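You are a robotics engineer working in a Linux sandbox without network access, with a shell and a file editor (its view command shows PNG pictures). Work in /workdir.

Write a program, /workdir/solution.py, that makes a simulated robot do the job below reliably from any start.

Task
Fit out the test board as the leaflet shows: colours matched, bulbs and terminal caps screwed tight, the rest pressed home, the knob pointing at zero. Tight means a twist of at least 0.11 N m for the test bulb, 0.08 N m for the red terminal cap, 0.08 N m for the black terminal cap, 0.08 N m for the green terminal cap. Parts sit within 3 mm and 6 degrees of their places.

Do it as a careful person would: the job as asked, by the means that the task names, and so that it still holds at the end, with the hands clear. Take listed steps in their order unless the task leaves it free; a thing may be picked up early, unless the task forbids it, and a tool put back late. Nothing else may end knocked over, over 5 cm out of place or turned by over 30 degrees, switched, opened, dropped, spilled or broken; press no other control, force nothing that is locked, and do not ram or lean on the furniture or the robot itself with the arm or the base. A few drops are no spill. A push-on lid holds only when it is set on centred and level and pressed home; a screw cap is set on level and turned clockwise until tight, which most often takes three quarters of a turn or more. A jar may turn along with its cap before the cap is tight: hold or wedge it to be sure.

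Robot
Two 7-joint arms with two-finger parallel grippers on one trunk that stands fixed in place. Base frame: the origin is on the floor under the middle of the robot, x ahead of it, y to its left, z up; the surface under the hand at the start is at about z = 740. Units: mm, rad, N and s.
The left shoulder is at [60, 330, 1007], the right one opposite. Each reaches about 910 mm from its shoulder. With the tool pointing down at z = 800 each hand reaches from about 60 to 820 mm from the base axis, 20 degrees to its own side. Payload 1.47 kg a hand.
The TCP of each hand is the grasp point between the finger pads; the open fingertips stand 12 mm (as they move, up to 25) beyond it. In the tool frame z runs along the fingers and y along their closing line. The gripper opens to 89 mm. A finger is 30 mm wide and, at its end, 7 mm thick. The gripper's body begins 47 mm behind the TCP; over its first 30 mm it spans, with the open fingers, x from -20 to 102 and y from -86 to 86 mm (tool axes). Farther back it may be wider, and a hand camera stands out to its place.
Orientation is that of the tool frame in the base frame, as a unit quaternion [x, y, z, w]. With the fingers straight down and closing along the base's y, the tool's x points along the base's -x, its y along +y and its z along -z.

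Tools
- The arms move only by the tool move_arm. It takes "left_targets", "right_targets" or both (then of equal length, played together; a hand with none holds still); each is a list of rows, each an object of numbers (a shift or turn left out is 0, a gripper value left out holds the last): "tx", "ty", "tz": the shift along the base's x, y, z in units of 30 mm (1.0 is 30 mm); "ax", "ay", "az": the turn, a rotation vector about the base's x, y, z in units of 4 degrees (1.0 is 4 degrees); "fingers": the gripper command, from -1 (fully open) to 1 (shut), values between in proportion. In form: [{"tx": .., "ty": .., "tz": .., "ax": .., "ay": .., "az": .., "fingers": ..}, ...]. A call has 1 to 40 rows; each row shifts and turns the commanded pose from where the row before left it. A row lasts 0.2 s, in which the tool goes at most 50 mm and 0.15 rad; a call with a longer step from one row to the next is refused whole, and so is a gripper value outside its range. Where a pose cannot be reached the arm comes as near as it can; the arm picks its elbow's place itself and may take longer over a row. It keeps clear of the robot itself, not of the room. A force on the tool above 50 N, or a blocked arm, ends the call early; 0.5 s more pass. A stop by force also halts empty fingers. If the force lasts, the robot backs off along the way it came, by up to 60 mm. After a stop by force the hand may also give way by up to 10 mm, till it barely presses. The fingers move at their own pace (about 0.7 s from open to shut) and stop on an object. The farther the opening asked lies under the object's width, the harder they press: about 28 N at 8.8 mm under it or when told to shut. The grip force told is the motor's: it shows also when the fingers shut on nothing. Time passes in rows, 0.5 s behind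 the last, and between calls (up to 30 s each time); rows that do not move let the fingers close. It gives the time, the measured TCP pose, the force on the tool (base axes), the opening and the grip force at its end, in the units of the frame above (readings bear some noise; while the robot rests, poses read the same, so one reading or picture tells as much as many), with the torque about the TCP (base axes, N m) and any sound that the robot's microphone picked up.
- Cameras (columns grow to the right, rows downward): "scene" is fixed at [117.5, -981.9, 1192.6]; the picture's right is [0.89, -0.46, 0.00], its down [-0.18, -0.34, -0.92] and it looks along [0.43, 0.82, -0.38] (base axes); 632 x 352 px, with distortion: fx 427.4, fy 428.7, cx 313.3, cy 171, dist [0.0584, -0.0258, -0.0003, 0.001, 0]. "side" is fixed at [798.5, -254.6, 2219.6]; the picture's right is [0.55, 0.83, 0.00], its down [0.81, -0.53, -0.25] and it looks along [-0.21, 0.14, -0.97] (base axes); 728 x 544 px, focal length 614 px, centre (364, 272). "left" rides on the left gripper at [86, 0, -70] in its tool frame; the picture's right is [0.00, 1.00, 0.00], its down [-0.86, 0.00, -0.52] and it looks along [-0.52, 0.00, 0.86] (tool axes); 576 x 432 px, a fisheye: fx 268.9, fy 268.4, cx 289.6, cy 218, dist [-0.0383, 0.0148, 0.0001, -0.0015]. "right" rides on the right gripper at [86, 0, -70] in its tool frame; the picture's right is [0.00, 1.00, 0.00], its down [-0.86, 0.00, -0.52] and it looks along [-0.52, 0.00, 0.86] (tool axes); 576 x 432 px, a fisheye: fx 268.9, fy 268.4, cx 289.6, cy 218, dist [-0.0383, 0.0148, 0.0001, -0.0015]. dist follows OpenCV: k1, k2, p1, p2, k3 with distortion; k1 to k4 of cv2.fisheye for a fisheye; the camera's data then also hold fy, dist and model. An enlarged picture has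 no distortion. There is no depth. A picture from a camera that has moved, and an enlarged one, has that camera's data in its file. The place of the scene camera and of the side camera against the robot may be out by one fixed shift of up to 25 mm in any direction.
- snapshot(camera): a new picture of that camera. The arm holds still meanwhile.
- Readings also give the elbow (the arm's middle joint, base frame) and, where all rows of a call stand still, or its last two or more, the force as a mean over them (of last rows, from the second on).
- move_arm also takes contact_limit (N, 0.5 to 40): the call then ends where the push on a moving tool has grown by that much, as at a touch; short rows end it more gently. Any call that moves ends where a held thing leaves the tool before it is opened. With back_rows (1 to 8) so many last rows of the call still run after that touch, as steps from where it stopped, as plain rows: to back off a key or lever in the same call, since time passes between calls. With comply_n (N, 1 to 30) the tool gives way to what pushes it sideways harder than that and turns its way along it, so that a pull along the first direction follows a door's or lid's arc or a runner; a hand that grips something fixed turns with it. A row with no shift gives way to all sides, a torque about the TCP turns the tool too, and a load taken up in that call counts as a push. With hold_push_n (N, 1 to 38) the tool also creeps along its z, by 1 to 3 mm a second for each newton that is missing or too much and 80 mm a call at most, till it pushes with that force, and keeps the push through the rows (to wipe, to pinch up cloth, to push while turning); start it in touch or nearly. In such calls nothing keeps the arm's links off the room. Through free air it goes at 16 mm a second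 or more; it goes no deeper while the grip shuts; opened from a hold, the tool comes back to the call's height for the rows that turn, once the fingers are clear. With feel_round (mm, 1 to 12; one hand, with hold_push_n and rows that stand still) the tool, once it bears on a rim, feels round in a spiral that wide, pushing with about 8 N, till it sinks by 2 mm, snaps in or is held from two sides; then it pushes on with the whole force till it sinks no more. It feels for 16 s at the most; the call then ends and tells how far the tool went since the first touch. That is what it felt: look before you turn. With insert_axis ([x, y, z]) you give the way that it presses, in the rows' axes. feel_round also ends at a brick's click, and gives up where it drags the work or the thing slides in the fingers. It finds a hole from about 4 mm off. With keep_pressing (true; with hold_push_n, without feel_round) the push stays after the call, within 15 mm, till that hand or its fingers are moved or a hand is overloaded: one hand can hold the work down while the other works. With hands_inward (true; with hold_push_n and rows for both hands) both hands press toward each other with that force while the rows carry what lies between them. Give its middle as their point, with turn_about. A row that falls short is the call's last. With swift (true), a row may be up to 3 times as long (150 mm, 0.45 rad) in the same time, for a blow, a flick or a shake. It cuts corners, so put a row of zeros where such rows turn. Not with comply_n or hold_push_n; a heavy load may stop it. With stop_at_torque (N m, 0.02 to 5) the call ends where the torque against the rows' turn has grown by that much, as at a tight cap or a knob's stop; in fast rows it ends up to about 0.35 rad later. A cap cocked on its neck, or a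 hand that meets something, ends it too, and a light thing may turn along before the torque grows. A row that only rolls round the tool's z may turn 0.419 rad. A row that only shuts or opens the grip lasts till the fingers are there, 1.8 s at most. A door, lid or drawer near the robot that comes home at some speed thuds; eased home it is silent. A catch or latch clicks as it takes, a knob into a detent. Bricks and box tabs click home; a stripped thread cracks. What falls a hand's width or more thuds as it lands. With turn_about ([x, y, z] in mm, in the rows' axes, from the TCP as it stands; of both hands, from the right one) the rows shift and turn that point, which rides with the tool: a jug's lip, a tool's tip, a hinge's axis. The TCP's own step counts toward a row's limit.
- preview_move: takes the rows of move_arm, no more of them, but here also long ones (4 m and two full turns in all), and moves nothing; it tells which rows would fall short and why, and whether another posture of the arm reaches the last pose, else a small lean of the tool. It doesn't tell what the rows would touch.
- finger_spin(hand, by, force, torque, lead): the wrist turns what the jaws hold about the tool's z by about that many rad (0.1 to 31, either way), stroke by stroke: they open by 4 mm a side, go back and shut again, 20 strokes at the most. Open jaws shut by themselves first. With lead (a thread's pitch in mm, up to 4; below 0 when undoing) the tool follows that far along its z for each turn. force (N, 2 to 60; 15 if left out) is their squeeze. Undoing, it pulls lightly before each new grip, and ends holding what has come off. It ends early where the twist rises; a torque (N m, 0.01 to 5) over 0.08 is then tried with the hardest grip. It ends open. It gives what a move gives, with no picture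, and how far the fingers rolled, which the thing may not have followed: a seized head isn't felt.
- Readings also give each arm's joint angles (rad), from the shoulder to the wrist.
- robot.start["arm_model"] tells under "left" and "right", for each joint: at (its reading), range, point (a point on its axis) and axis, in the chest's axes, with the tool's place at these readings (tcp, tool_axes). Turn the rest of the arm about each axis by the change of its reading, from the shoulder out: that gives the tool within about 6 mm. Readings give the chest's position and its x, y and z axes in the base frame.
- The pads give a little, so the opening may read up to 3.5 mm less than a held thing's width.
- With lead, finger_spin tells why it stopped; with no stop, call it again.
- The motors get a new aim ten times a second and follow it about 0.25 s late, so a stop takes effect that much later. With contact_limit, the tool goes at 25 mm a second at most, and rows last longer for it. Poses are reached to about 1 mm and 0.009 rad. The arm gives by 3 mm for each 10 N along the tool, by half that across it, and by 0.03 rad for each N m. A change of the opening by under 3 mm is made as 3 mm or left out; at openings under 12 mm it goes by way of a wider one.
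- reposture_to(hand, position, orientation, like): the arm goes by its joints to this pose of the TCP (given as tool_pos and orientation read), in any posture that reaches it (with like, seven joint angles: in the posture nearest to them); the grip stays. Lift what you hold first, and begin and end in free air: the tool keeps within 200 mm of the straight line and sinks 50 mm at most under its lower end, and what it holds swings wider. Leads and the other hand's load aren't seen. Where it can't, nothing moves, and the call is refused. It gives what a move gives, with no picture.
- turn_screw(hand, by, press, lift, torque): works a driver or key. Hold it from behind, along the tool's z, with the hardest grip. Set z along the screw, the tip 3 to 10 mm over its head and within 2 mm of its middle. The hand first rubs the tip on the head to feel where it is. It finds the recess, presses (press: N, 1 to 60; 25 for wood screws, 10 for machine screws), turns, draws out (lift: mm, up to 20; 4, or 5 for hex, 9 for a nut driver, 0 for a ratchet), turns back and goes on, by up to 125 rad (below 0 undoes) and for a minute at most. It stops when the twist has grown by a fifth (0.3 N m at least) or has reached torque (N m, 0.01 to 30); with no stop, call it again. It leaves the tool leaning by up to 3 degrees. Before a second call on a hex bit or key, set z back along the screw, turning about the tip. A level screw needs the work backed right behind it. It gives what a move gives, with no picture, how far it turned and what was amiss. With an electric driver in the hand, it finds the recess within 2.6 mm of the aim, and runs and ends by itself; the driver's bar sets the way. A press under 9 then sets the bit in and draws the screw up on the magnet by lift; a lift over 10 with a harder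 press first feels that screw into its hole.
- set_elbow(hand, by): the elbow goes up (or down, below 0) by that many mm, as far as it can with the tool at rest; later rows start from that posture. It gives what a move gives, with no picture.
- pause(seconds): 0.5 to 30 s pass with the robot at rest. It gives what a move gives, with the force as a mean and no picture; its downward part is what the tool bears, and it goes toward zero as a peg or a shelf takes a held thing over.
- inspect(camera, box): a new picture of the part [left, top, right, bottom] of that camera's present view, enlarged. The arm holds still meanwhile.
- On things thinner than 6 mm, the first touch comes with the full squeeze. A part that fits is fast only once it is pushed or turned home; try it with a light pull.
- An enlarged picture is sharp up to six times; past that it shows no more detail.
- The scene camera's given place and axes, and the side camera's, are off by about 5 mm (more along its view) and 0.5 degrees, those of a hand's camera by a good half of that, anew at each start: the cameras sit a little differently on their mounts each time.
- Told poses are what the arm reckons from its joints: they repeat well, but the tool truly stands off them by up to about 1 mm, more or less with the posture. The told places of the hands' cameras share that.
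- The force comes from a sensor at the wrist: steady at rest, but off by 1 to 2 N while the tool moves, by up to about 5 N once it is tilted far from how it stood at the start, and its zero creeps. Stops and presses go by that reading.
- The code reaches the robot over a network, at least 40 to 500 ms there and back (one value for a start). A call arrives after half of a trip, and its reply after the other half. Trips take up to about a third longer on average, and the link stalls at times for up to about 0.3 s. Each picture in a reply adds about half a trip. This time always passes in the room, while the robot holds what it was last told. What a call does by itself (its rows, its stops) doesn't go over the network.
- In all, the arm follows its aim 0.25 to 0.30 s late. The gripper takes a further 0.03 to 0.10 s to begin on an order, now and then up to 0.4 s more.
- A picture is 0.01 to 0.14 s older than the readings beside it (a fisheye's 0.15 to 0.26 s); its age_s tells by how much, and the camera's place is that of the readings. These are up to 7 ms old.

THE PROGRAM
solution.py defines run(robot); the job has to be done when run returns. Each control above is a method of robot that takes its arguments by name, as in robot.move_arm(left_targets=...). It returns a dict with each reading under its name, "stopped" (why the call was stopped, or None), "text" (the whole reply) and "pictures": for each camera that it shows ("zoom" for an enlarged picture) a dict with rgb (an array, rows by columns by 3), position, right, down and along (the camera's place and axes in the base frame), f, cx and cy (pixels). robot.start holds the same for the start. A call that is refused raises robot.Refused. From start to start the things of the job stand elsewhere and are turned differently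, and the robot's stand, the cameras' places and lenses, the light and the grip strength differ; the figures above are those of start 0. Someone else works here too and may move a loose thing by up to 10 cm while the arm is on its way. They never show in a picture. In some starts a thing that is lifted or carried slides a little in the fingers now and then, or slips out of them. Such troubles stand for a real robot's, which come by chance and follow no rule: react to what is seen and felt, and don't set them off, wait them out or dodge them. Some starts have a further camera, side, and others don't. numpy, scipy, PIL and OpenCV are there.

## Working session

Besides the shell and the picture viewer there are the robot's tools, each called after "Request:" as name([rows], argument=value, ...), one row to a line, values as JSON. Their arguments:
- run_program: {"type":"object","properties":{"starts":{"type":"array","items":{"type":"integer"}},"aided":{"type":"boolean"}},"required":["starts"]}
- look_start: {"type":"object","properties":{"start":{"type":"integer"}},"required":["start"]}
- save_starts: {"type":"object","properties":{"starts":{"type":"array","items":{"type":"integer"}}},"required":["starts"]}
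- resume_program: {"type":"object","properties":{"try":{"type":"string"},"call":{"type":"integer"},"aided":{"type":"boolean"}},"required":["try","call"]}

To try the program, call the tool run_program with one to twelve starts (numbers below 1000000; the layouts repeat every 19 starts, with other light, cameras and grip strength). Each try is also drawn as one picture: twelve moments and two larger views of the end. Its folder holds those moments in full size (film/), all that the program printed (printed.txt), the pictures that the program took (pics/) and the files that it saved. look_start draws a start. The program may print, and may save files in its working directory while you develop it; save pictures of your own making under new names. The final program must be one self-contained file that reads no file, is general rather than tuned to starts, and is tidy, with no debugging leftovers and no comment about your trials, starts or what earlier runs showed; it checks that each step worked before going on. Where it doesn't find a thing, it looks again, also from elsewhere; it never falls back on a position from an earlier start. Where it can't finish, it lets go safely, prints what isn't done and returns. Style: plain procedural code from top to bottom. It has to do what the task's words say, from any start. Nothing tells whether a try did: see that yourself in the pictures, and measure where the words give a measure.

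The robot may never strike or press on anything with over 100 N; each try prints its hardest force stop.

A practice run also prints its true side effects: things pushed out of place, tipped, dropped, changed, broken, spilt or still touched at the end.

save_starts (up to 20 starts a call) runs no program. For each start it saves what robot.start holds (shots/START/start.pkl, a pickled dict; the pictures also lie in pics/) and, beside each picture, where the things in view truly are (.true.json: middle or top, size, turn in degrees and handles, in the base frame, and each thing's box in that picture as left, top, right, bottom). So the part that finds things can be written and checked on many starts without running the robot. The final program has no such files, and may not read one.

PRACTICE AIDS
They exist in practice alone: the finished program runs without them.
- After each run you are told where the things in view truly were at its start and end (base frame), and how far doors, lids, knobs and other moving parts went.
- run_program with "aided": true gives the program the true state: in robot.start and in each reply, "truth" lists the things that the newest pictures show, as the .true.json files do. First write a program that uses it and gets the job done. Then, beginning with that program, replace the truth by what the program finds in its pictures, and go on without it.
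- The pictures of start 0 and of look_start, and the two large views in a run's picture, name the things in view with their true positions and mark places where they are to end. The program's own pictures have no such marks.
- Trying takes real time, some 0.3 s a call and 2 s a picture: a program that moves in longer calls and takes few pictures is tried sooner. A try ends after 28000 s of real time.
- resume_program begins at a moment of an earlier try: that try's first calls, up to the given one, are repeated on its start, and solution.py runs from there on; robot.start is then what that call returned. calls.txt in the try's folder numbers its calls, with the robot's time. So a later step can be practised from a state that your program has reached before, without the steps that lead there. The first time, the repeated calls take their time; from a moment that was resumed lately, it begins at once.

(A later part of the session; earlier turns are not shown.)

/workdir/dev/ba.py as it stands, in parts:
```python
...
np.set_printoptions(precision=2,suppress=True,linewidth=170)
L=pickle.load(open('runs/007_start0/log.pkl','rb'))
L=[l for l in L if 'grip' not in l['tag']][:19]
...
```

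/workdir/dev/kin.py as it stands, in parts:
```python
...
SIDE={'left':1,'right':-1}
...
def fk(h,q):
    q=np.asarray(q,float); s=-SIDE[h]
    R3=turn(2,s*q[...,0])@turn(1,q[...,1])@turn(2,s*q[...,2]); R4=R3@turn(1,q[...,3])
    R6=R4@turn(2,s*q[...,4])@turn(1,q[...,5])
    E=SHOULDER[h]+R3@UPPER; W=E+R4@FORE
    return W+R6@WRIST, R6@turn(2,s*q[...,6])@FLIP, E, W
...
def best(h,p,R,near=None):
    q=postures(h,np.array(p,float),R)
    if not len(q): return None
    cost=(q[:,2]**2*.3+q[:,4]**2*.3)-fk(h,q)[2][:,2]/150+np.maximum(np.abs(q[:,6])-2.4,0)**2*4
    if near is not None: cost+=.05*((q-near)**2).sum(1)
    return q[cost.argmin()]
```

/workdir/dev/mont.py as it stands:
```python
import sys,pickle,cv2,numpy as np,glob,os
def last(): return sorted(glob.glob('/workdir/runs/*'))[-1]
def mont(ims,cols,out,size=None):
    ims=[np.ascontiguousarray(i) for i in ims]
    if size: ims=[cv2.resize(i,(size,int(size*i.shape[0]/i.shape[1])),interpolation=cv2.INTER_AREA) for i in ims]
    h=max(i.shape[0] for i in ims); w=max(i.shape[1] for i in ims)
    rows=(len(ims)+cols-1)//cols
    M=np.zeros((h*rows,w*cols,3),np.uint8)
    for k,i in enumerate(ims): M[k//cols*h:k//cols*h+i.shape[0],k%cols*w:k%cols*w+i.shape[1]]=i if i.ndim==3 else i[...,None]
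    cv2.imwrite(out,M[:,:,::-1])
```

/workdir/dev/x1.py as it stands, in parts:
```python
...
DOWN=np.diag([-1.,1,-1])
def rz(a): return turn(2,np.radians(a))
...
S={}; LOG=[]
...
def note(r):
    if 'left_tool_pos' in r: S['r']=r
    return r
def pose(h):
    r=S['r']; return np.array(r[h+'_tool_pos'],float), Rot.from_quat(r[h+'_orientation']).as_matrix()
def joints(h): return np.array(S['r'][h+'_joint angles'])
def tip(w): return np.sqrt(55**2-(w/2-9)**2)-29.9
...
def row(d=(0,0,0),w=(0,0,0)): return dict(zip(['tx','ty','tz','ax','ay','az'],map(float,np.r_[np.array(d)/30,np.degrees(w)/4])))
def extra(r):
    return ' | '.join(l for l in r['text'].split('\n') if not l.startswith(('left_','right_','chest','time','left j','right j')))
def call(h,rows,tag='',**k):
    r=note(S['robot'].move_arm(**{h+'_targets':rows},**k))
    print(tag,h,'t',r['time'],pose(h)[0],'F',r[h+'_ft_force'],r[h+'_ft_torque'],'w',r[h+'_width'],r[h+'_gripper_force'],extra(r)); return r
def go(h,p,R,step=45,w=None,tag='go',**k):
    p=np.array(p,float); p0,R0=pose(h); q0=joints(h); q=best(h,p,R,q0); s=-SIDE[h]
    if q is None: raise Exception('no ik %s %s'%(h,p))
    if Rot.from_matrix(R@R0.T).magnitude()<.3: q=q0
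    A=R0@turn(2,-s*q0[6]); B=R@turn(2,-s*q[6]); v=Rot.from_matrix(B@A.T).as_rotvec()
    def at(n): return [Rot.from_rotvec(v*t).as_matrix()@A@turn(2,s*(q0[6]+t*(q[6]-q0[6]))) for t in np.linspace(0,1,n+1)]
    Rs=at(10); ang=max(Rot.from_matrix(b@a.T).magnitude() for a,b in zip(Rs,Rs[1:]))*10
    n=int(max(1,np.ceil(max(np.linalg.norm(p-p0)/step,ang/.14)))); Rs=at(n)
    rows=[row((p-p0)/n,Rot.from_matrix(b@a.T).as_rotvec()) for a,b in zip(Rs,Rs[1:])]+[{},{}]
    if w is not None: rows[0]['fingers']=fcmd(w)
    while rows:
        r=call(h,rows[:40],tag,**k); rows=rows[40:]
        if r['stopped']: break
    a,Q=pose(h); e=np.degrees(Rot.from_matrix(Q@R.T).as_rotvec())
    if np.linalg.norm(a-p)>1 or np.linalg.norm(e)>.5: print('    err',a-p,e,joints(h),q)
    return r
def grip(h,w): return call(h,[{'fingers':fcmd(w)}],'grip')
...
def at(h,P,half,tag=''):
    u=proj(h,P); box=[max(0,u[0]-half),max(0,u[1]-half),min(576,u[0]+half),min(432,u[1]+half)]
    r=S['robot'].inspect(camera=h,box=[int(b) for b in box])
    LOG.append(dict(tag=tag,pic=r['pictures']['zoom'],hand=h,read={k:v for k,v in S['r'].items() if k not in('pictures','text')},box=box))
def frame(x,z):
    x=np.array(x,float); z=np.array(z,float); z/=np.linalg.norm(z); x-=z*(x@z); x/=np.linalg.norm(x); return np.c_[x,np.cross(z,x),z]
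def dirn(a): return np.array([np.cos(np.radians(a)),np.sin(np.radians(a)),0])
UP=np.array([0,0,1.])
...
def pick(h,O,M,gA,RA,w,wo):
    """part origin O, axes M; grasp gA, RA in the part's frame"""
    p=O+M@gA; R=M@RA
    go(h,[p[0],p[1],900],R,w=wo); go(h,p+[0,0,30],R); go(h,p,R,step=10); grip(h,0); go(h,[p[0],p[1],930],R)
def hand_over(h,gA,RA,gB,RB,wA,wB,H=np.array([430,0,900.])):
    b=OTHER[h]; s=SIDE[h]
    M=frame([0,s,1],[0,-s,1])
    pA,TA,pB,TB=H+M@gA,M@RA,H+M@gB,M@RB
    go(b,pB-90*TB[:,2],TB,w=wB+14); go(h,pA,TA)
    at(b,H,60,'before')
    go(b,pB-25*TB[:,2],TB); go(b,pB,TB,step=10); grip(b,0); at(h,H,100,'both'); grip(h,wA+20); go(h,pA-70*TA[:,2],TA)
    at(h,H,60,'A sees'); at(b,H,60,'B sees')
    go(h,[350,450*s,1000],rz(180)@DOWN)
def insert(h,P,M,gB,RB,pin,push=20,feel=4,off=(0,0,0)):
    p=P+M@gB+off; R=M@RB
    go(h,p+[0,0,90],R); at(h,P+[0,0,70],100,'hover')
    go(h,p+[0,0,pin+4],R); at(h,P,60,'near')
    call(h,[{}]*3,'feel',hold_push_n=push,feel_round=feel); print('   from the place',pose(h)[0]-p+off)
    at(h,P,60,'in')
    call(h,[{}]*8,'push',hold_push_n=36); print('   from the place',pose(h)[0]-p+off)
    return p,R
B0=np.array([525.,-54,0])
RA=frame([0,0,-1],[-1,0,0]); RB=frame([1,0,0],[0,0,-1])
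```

```bash
cd /workdir; cat > dev/show.py <<'E'
import sys; sys.path.insert(0,'/workdir/dev')
from mont import *
L=pickle.load(open(last()+'/log.pkl','rb'))
ims=[]
for l in L:
    im=l['pic']['rgb'].copy(); cv2.putText(im,l['tag'],(5,25),0,1,(255,255,0),2); ims.append(im)
mont(ims,int(sys.argv[1]),'/workdir/pics/a.png',int(sys.argv[2]))
E
head -62 $(ls -d runs/* | tail -1)/printed.txt | cut -c1-330; python3 dev/show.py 4 330
```

```text
go left t 5.8 [349.3 448.7 999.6] F [-0.2, -0.1, -0.3] [0.02, -0.03, 0.01] w 88.7 0.1 
    err [-0.7 -1.3 -0.4] [-0.   -0.11  0.23] [-0.11 -0.58 -0.23  2.46 -0.13  1.25 -0.26] [-0.36 -0.56 -0.02  2.46 -0.01  1.25 -0.38]
go right t 11.8 [ 349.8 -449.3  999.6] F [0.0, 0.1, -0.1] [-0.03, 0.01, 0.01] w 88.7 0.1 
go left t 19.1 [369.7 -82.  900.9] F [-0.2, -0.1, 0.0] [0.0, -0.02, 0.0] w 45.2 0.1 
    err [-0.74  0.45  0.9 ] [ 0.01 -0.26  0.07] [ 0.92  0.22  0.01  1.97 -0.01  0.95 -3.06] [-0.07  0.45  1.12  1.94 -0.47  1.04 -2.74]
go left t 21.1 [370.6 -82.5 796.7] F [-0.2, -0.2, -0.1] [0.03, -0.03, 0.01] w 45.2 0.2 
go left t 23.4 [370.3 -82.5 766.3] F [-0.1, 0.0, -0.1] [0.0, -0.02, 0.0] w 45.2 0.0 
grip left t 25.1 [370.4 -82.5 766.5] F [-0.2, -0.1, 0.1] [0.0, -0.03, 0.01] w 29.2 28.1 
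go left t 27.3 [370.4 -82.7 930.1] F [-0.2, -0.2, -0.2] [0.03, -0.03, 0.0] w 29.2 27.7 
go right t 31.4 [431.1 -98.5 988.9] F [-6.5, -25.2, 1.0] [0.85, 0.04, 0.64] w 44.9 4.6 
    err [ 1.1  -8.82 -0.78] [1.31 0.14 0.93] [ 1.49 -0.65 -1.12  2.47  0.27  0.69 -1.41] [ 0.52 -0.26 -0.24  2.41  0.9   0.95 -1.82]
go left t 32.9 [377.  -71.7 928.7] F [-1.2, 18.8, 1.0] [-1.8, -0.36, 0.47] w 29.2 28.1 left hand out of reach, approached as far as the arm can: row 2 (row 2: the arm would meet the other arm; short by 2.0 mm and 0.105 rad)
go left t 34.3 [377.  -71.7 928.6] F [-1.2, 18.6, 1.0] [-1.79, -0.35, 0.49] w 29.2 27.7 
    err [-53.   -89.61  17.76] [38.87 22.63 48.13] [ 0.74  0.15  0.15  1.98  0.04  0.97 -2.94] [ 0.15 -0.02  0.34  2.39  1.19  0.74  1.14]
go right t 36.3 [433.6 -92.8 986.1] F [0.5, -21.2, 2.2] [0.73, 0.28, 0.56] w 44.9 4.2 right hand out of reach, approached as far as the arm can: row 1 (row 1: the arm would meet the other arm; short by 28.0 mm and 0.017 rad)
    err [  3.6  -49.08  42.38] [1.31 0.05 0.72] [ 1.52 -0.63 -1.14  2.46  0.29  0.67 -1.41] [ 1.5  -0.64 -1.13  2.46  0.28  0.68 -1.41]
go right t 37.6 [433.5 -92.9 985.9] F [0.8, -21.1, 2.1] [0.71, 0.27, 0.59] w 44.9 4.1 right hand out of reach, approached as far as the arm can: row 1 (row 1: the arm would meet the other arm; short by 10.0 mm and 0.0 rad)
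    err [  3.5  -66.86  59.86] [1.31 0.11 0.57] [ 1.52 -0.64 -1.14  2.46  0.29  0.67 -1.41] [ 1.52 -0.63 -1.14  2.46  0.29  0.67 -1.41]
grip right t 39.6 [431.  -91.6 983.1] F [-5.1, -20.9, -1.9] [0.94, -0.04, 0.18] w 0.0 22.4 
grip left t 41.8 [381.5 -68.9 929.9] F [4.6, 20.9, 1.9] [-2.15, 0.17, 0.98] w 48.8 0.1 heard: thud
go left t 43.0 [381.4 -68.7 930.1] F [4.4, 21.0, 2.2] [-2.16, 0.18, 0.98] w 48.8 0.0 left hand out of reach, approached as far as the arm can: row 1 (row 1: the arm would meet the other arm; short by 4.0 mm and 0.14 rad) | heard: thud
go left t 44.2 [381.4 -68.7 930.1] F [4.5, 21.0, 2.2] [-2.17, 0.21, 0.97] w 48.8 0.1 
    err [ -48.6  -136.1   -30.23] [38.16 24.17 49.16] [ 0.73  0.14  0.14  1.99  0.06  0.97 -2.94] [ 0.36 -0.18 -0.01  2.42  1.02  0.89  1.24]
go left t 52.5 [339.1 438.7 999.5] F [-0.2, -0.2, -0.2] [0.03, -0.03, 0.01] w 48.8 0.0 
    err [-10.9 -11.3  -0.5] [-2.75 -2.29 -3.1 ] [-0.22 -0.64 -0.16  2.51 -0.04  1.25 -0.39] [-0.41 -0.56  0.01  2.46  0.01  1.25 -0.4 ]
go right t 55.2 [447.9 -73.8 915.4] F [0.0, 0.1, -0.5] [-0.02, 0.0, 0.0] w 0.0 22.7 
go right t 57.8 [447.  -74.  841.1] F [0.1, 0.1, -0.1] [-0.02, 0.03, 0.01] w 0.0 23.3 
feel right t 77.8 [446.3 -73.8 812.5] F [2.4, -1.6, 8.0] [-0.08, -0.02, 0.01] w 0.0 22.9 the right tool went since the first touch: [-0.5, -0.1, 0.0]
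   from the place [ -1.2    0.2  -12.62]
push right t 81.2 [446.4 -73.9 812.5] F [-8.9, -8.3, 35.2] [-0.28, 0.25, 0.05] w 0.0 23.4 
   from the place [ -1.1    0.1  -12.62]
grip right t 83.5 [447.2 -74.3 812.5] F [0.0, 0.2, -0.1] [-0.03, 0.0, 0.01] w 40.0 0.2 
go right t 85.6 [443.5 -73.1 909.6] F [0.0, 0.2, -0.2] [-0.03, 0.01, 0.02] w 40.0 0.0 
    err [ -4.     0.9  -15.52] [-0.08 -0.08  0.08] [ 1.54  0.07 -0.96  2.17  0.07  0.94 -1.03] [ 1.42  0.34 -0.85  2.24  0.39  0.71 -1.27]
go right t 90.1 [ 349.3 -450.2  999.3] F [-0.1, 0.3, -0.2] [-0.06, 0.0, 0.02] w 40.0 0.0 
    err [-0.7 -0.2 -0.7] [0.   0.23 0.23] [ 0.62 -0.84 -0.76  2.42 -0.54  1.43  0.14] [-0.19 -0.57 -0.17  2.46 -0.1   1.25 -0.3 ]
go left t 95.4 [ 341.2 -237.8  901. ] F [-0.2, 0.0, -0.1] [-0.01, -0.03, 0.0] w 70.0 0.1 
    err [ 1.18 -0.9   1.  ] [0.11 0.03 0.35] [ 0.78  0.68  0.48  1.35 -0.32  1.19 -1.36] [ 1.07  0.62  0.06  1.38 -0.04  1.15 -1.52]
go left t 97.4 [ 339.6 -236.6  794.1] F [-0.2, -0.2, 0.1] [0.03, -0.02, 0.01] w 70.0 0.1 
    err [-0.42  0.3  -0.97] [-0.14  0.08 -0.23] [ 0.78  0.8   0.44  1.47 -0.38  0.96 -1.33] [ 0.78  0.68  0.48  1.35 -0.32  1.19 -1.36]
go left t 99.5 [ 340.2 -237.3  765.4] F [-0.2, -0.1, 0.3] [0.01, -0.03, 0.01] w 70.0 0.0 
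grip left t 101.7 [ 340.3 -237.3  765.7] F [-0.1, -0.2, 0.1] [0.01, -0.01, 0.01] w 54.1 28.1 
go left t 103.9 [ 340.2 -236.8  930.2] F [-0.3, 0.0, -0.3] [-0.01, -0.03, 0.0] w 54.1 28.2 
go right t 106.5 [ 401.6 -286.8 1006.7] F [1.4, -1.1, 2.0] [-0.09, 0.02, 0.01] w 54.4 0.1 right hand out of reach, approached as far as the arm can: row 7 (row 7: the arm would meet the other arm; short by 6.0 mm and 0.035 rad) | stops so far: 1, the hardest at 53 N | stopped in row 8 (left hand): the force on the tool passed it
    err [ -28.4  -197.71   17.61] [-19.56  27.49 -35.81] [ 1.12 -0.88 -0.99  2.37 -0.29  1.26 -0.41] [ 0.65 -0.27 -0.36  2.41  0.87  0.92 -1.8 ]
go left t 114.0 [429.4  11.5 899.3] F [-0.2, -0.2, -0.4] [0.02, 0.0, 0.03] w 54.1 28.4 stops so far: 1, the hardest at 53 N
    err [-0.6  -2.58  2.23] [-0.04  0.08 -0.33] [0.1  0.1  0.28 2.42 1.54 0.96 0.72] [-0.66  0.19  1.06  2.43  1.48  0.84  0.72]
go right t 117.6 [429.6 -43.3 942.9] F [-0.4, 0.1, -0.3] [0.02, -0.04, -0.04] w 54.1 0.0 stops so far: 1, the hardest at 53 N
go right t 119.6 [430.  -25.5 925.8] F [-0.4, 0.1, 0.0] [0.01, -0.05, -0.02] w 54.1 0.1 stops so far: 1, the hardest at 53 N
grip right t 121.6 [429.5 -25.8 926.3] F [-1.3, -0.2, 0.3] [-0.03, -0.01, -0.05] w 42.0 27.5 stops so far: 1, the hardest at 53 N
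grip left t 123.8 [429.7  11.5 899.4] F [-0.2, -0.2, 0.1] [0.04, 0.0, 0.03] w 74.0 0.1 stops so far: 1, the hardest at 53 N
go left t 125.7 [429.8  76.4 928.3] F [-0.1, -0.4, 0.1] [0.03, 0.0, 0.03] w 74.0 0.0 stops so far: 1, the hardest at 53 N
go left t 131.4 [ 350.   450.2 1000.2] F [-0.1, -0.2, 0.0] [0.02, -0.02, 0.0] w 74.0 0.0 stops so far: 1, the hardest at 53 N
go right t 134.0 [ 597.4 -144.4  916.1] F [-0.2, 0.1, -0.2] [0.0, -0.03, 0.0] w 42.0 27.9 stops so far: 1, the hardest at 53 N
    err [ 0.4  -0.4   0.11] [-0.65  0.   -0.32] [ 2.63 -0.65 -2.05  1.67 -0.62  1.22 -0.84] [ 0.53  0.38 -0.23  1.7   0.1   1.07 -1.3 ]
go right t 136.7 [ 596.8 -143.5  842.3] F [-0.1, 0.1, -0.1] [-0.02, 0.0, 0.01] w 42.0 28.1 stops so far: 1, the hardest at 53 N
feel right t 141.8 [ 597.1 -143.8  823.1] F [-0.9, 0.0, 1.0] [-0.02, -0.08, 0.02] w 42.0 27.7 the right tool went since the first touch: [0.0, 0.1, -8.2] | heard: snap | stops so far: 1, the hardest at 53 N | stopped in row 3 (right hand): it sank and bears again, or is held from two sides; the commanded pose is now the measured
   from the place [ 0.1   0.2  -2.89]
push right t 145.1 [ 597.3 -143.6  823. ] F [-16.8, -10.1, 35.3] [-0.16, 0.41, 0.02] w 42.0 28.2 stops so far: 1, the hardest at 53 N
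   from the place [ 0.3   0.4  -2.99]
grip right t 147.4 [ 597.3 -143.8  823. ] F [-0.2, 0.2, -0.2] [-0.02, -0.03, 0.01] w 54.7 0.0 stops so far: 1, the hardest at 53 N
go right t 149.5 [ 596.7 -144.5  906.6] F [-0.3, 0.1, -0.2] [-0.01, -0.03, 0.0] w 54.7 0.0 stops so far: 1, the hardest at 53 N
```

View /workdir/pics/a.png

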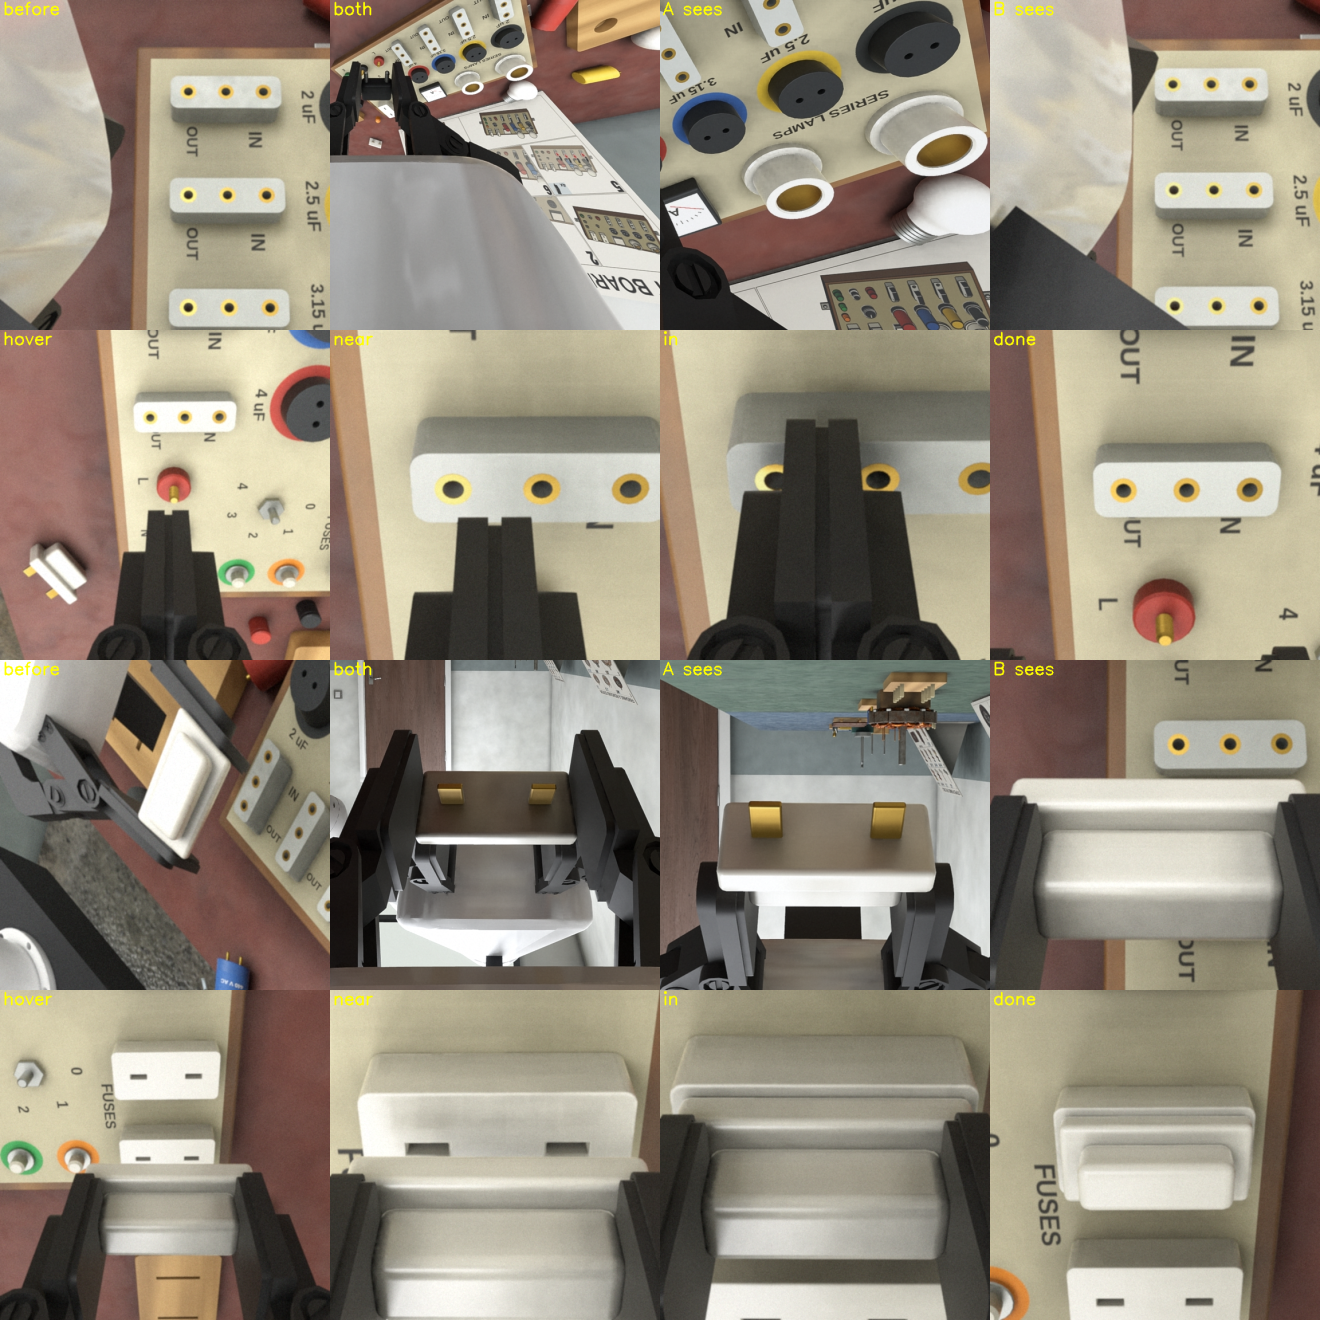

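```bash
cd /workdir
python3 - <<'E'
import sys; sys.path.insert(0,'dev')
from kin import *
np.set_printoptions(precision=2,suppress=True,linewidth=170)
a=np.array([1.29,.51,.17,2.65,1.43,-1.23,0]);b=np.array([.84,.29,-.1,1.93,.04,.92,.72])
q=a+np.linspace(0,1,11)[:,None]*(b-a); print(np.c_[fk('right',q)[0],q])
E
python3 - <<'E'
import pickle,numpy as np,cv2,sys
sys.path.insert(0,'/workdir/dev')
from mont import mont
ims=[]
for i in range(19):
    s=pickle.load(open('/workdir/shots/%d/start.pkl'%i,'rb')); p=s['pictures']['side']
    x,y=np.meshgrid(np.arange(1150,150,-4.),np.arange(800,-800,-4.),indexing='ij')
    v=(np.stack([x,y,x*0+765],-1)-p['position'])@np.array([p['right'],p['down'],p['along']]).T
    u=(p['f']*v[...,:2]/v[...,2:]+[p['cx'],p['cy']]).astype(np.float32)
    im=cv2.remap(p['rgb'],u[...,0],u[...,1],cv2.INTER_LINEAR)
    for sy in (330,-330): cv2.circle(im,((800-sy)//4,(1150-60)//4),715//4,(0,255,255),1)
    cv2.putText(im,str(i),(3,18),0,.7,(255,255,0),2); ims.append(im)
mont(ims,4,'/workdir/pics/a.png')
E
```

```text
[[341.53 -67.97 862.76   1.29   0.51   0.17   2.65   1.43  -1.23   0.  ]
 [355.96 -21.12 830.99   1.25   0.49   0.14   2.58   1.29  -1.01   0.07]
 [365.48  27.39 811.04   1.2    0.47   0.12   2.51   1.15  -0.8    0.14]
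 [371.55  72.31 802.23   1.16   0.44   0.09   2.43   1.01  -0.58   0.22]
 [375.79 108.98 802.42   1.11   0.42   0.06   2.36   0.87  -0.37   0.29]
 [379.94 133.77 808.82   1.06   0.4    0.04   2.29   0.73  -0.16   0.36]
 [385.84 144.25 818.85   1.02   0.38   0.01   2.22   0.6    0.06   0.43]
 [395.12 139.14 830.81   0.97   0.36  -0.02   2.15   0.46   0.28   0.5 ]
 [408.86 118.12 844.33   0.93   0.33  -0.05   2.07   0.32   0.49   0.58]
 [427.11  81.67 860.46   0.89   0.31  -0.07   2.     0.18   0.71   0.65]
 [448.56  31.06 881.25   0.84   0.29  -0.1    1.93   0.04   0.92   0.72]]
```

View /workdir/pics/a.png

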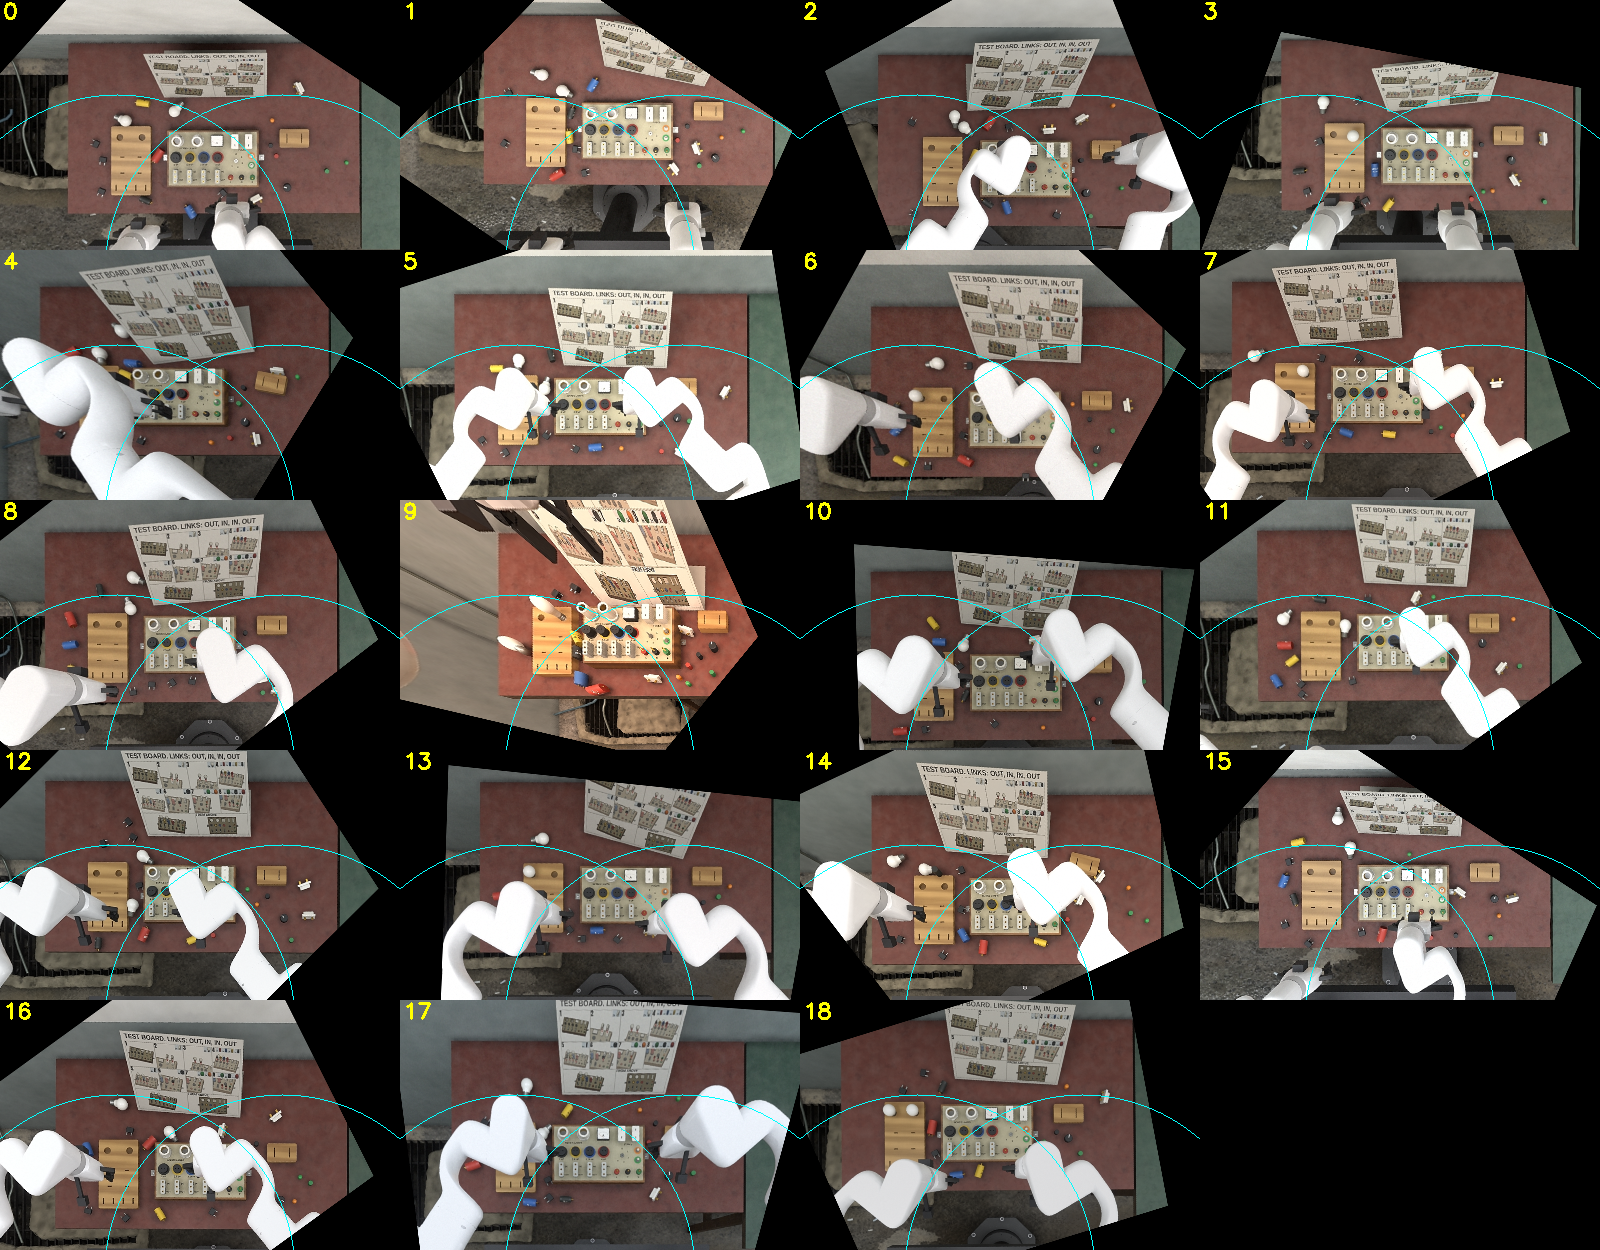

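```bash
cd /workdir
python3 - <<'E'
s=open('/workdir/dev/x1.py').read()
s=s.replace("go(b,pB-90*TB[:,2],TB,w=wB+14); go(h,pA,TA)\n    at(b,H,60,'before')","at(h,pose(h)[0]+pose(h)[1]@[10,0,15],60,'A holds'); go(h,pA,TA); fix(h); go(b,pB-90*TB[:,2],TB,w=wB+14); fix(b)")
s=s.replace("at(h,H,100,'both'); ","")
s=s.replace("    go(h,[350,450*s,1000],rz(180)@DOWN)\n","    go(h,[350,450*s,1000],rz(180)@DOWN); fix(h)\n")
s=s.replace("""at(h,P+[0,0,70],100,'hover')""","fix(h)").replace("""; at(h,P,60,'near')""","").replace("""    at(h,P,60,'in')\n""","")
s=s.replace("""    call(h,[{}]*8,'push',hold_push_n=36); print('   from the place',pose(h)[0]-p+off)\n""","""    call(h,[row([0,0,-2])]*10,'push',contact_limit=30); print('   from the place',pose(h)[0]-p+off)\n""")
s=s.replace("r=call(h,rows[:40],tag,**k); rows","r=call(h,rows[:40],tag if tag!='go' else '',**k); rows")
s=s.replace("    print(tag,h,'t'","    if tag or r['stopped'] or 'heard' in r['text']: print(tag,h,'t'")
s=s.replace("if np.linalg.norm(a-p)>1 or np.linalg.norm(e)>.5","if np.linalg.norm(a-p)>2.5 or np.linalg.norm(e)>1")
s+='''
def fix(h):
    p,R=pose(h); q=best(h,p,R,joints(h))
    if np.linalg.norm(fk(h,q)[2]-fk(h,joints(h))[2])>60 or abs(joints(h)[2])>1.2:
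        path=fk(h,joints(h)+np.linspace(0,1,11)[:,None]*(q-joints(h)))[0]
        print('fix',h,joints(h),q,'dev',np.abs(path-p).max(0))
        note(S['robot'].reposture_to(hand=h,position=[float(v) for v in p],orientation=[float(v) for v in Rot.from_matrix(R).as_quat()],like=[float(v) for v in q]))
def spin(h,**k):
    r=note(S['robot'].finger_spin(hand=h,**k)); print('spin',k,'t',r['time'],pose(h)[0],r[h+'_ft_force'],r[h+'_ft_torque'],r[h+'_width'],extra(r)); return r
def park(h): go(h,[350,450*SIDE[h],1000],rz(180)@DOWN); fix(h)
'''
open('/workdir/dev/x1.py','w').write(s)
E
cat dev/kin.py dev/x1.py > solution.py; cat >> solution.py <<'E'
def main(robot):
    park('left'); park('right')
    print('LINK')
    z=-dirn(131); M=frame(UP,z); O=np.array([377,-90,746.])-5*z
    gA=np.array([tip(29)-6+1.5,0,-5]); gB=np.array([0,0,12+tip(29)])
    pick('left',O,M,gA,RA,29,45)
    hand_over('left',gA,RA,gB,RB,29,29)
    p,R=insert('right',B0+[-77.5,-20,788.3],frame([0,1,0],UP),gB,RB,12,off=np.array([1.5,1.5,0]))
    grip('right',40); go('right',p+[0,0,100],R); at('right',B0+[-77.5,-20,795],60,'done')
    print('KNOB')
    M=frame(dirn(74-180+90),UP); g=np.array([0,0,4+tip(32)]); Rk=frame([1,0,0],[0,0,-1])
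    M=frame(dirn(74),UP)
    pick('right',np.array([403,-356,740.]),M,g,Rk,32,50); at('right',pose('right')[0]-[0,0,15],60,'knob')
    p,R=insert('right',B0+[-8,-94,776],np.eye(3),g,Rk,12)
    grip('right',45); go('right',p+[0,0,100],R); at('right',B0+[-8,-94,785],60,'done')
    print('LENS')
    g=np.array([0,0,3+tip(17)]); M=np.eye(3)
    pick('right',np.array([678,-295,740.]),M,g,Rk,17,35); at('right',pose('right')[0]-[0,0,15],60,'lens')
    p,R=insert('right',B0+[12,-156,775],np.eye(3),g,Rk,9)
    grip('right',27); go('right',p+[0,0,100],R); at('right',B0+[12,-156,785],60,'done')
    print('CAP')
    g=np.array([0,0,5+tip(19)]); M=frame([0,1,0],UP)
    pick('right',np.array([533,-312,740.]),M,g,Rk,19,35); at('right',pose('right')[0]-[0,0,15],60,'cap')
    P=B0+[-74,-72,781]; p=P+g; R=Rk
    go('right',p+[0,0,90],R); go('right',p+[0,0,16],R)
    call('right',[row([0,0,-1])]*20,'down',contact_limit=5); print(pose('right')[0]-p); at('right',P,60,'cap on')
    for k in range(3):
        spin('right',by=6.3,force=15,torque=.12,lead=1.0); print(pose('right')[0]-p)
    go('right',p+[0,0,100],R); at('right',P,60,'done')
    park('right')
    print('YELLOW')
    z=dirn(-98); M=frame(UP,z); O=np.array([750,236,753.5])-20.5*z
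    go('left',[700,236,900],rz(180)@DOWN); at('left',[750,236,753],60,'yellow')
    print('BULB')
    z=dirn(-108)*np.sin(np.radians(79))+UP*np.cos(np.radians(79)); M=frame(UP,z); O=np.array([682,314,759.])-37.5*z
    RAf=M.T@frame(-dirn(-108),-UP); gA=M.T@(np.r_[(O+7*z)[:2],745+tip(26)]-O); gB=np.array([0,0,44+tip(45)])
    pick('left',O,M,gA,RAf,26,45)
    hand_over('left',gA,RAf,gB,RB,26,45)
    P=B0+[74,60,778]; M=frame([0,1,0],UP); p=P+gB; R=M@RB
    go('right',p+[0,0,70],R); go('right',p+[0,0,26],R)
    call('right',[row([0,0,-1])]*35,'down',contact_limit=5); print(pose('right')[0]-p); at('right',P+[0,0,30],80,'bulb on')
    for k in range(3):
        spin('right',by=6.3,force=15,torque=.15,lead=3.6); print(pose('right')[0]-p)
    go('right',p+[0,0,70],R); at('right',P+[0,0,30],80,'done')
E
```

```text
(no output)
```

Request:
run_program(starts=[0])

```text
start 0: the program ran to its end; ended at 6 s after 1 calls; force stops 0; side effects: none; picture: runs/009_start0/film.png
truly, at the start (base frame, mm): test bulb middle [682.0, 314.0, 759.0], turned 134.0 degrees; test bulb middle [727.0, 92.0, 759.0], turned 22.0 degrees; fuse carrier middle [353.0, -230.0, 752.0], turned 28.0 degrees; fuse carrier middle [809.0, -402.0, 752.0], turned -63.0 degrees; black capacitor middle [352.0, 219.0, 752.0], turned 66.0 degrees; shorting link middle [377.0, -90.0, 746.0], turned 131.0 degrees; yellow capacitor middle [750.0, 236.0, 753.0], turned -98.0 degrees; shorting link middle [383.0, 406.0, 746.0], turned 158.0 degrees; blue capacitor middle [312.0, 41.0, 755.0], turned 123.0 degrees; shorting link middle [584.0, 431.0, 746.0], turned 65.0 degrees; red capacitor middle [533.0, 172.0, 756.0], turned 55.0 degrees; shorting link middle [512.0, 399.0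, 746.0], turned 169.0 degrees; regulator knob middle [403.0, -356.0, 749.0], turned -16.0 degrees; orange lens middle [678.0, -295.0, 748.0], turned -98.0 degrees; green lens middle [505.0, -600.0, 748.0], turned -159.0 degrees; red terminal cap middle [533.0, -312.0, 749.0], turned 167.0 degrees
truly, at the end (base frame, mm): test bulb middle [682.0, 314.0, 759.0], turned 134.0 degrees; test bulb middle [727.0, 92.0, 759.0], turned 22.0 degrees; fuse carrier middle [353.0, -230.0, 752.0], turned 28.0 degrees; fuse carrier middle [809.0, -402.0, 752.0], turned -63.0 degrees; black capacitor middle [352.0, 219.0, 752.0], turned 66.0 degrees; shorting link middle [377.0, -90.0, 746.0], turned 131.0 degrees; yellow capacitor middle [750.0, 236.0, 753.0], turned -98.0 degrees; shorting link middle [383.0, 406.0, 746.0], turned 158.0 degrees; blue capacitor middle [312.0, 41.0, 755.0], turned 123.0 degrees; shorting link middle [584.0, 431.0, 746.0], turned 65.0 degrees; red capacitor middle [533.0, 172.0, 756.0], turned 55.0 degrees; shorting link middle [512.0, 399.0, 746.0], turned 169.0 degrees; regulator knob middle [403.0, -356.0, 749.0], turned -16.0 degrees; orange lens middle [678.0, -295.0, 748.0], turned -98.0 degrees; green lens middle [505.0, -600.0, 748.0], turned -159.0 degrees; red terminal cap middle [533.0, -312.0, 749.0], turned 167.0 degrees
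Traceback (most recent call last):
  File "solution.py", line 98, in run
    try: main(robot)
         ~~~~^^^^^^^
  File "solution.py", line 133, in main
    park('left'); park('right')
    ~~~~^^^^^^^^
  File "solution.py", line 131, in park
    def park(h): go(h,[350,450*SIDE[h],1000],rz(180)@DOWN); fix(h)
                 ~~^^^^^^^^^^^^^^^^^^^^^^^^^^^^^^^^^^^^^^^
  File "solution.py", line 76, in go
    if r['stopped']: break
       ~^^^^^^^^^^^
TypeError: 'NoneType' object is not subscriptable
```

```bash
cd /workdir; head -48 $(ls -d runs/* | tail -1)/printed.txt | sed 's/; the commanded pose is now the measured one//' | cut -c1-400; python3 dev/show.py 5 300
```

```text
Traceback (most recent call last):
  File "solution.py", line 98, in run
    try: main(robot)
         ~~~~^^^^^^^
  File "solution.py", line 133, in main
    park('left'); park('right')
    ~~~~^^^^^^^^
  File "solution.py", line 131, in park
    def park(h): go(h,[350,450*SIDE[h],1000],rz(180)@DOWN); fix(h)
                 ~~^^^^^^^^^^^^^^^^^^^^^^^^^^^^^^^^^^^^^^^
  File "solution.py", line 76, in go
    if r['stopped']: break
       ~^^^^^^^^^^^
TypeError: 'NoneType' object is not subscriptable
Traceback (most recent call last):
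  File "/workdir/dev/show.py", line 7, in <module>
    mont(ims,int(sys.argv[1]),'/workdir/pics/a.png',int(sys.argv[2]))
    ~~~~^^^^^^^^^^^^^^^^^^^^^^^^^^^^^^^^^^^^^^^^^^^^^^^^^^^^^^^^^^^^^
  File "/workdir/dev/mont.py", line 6, in mont
    h=max(i.shape[0] for i in ims); w=max(i.shape[1] for i in ims)
ValueError: max() iterable argument is empty
```

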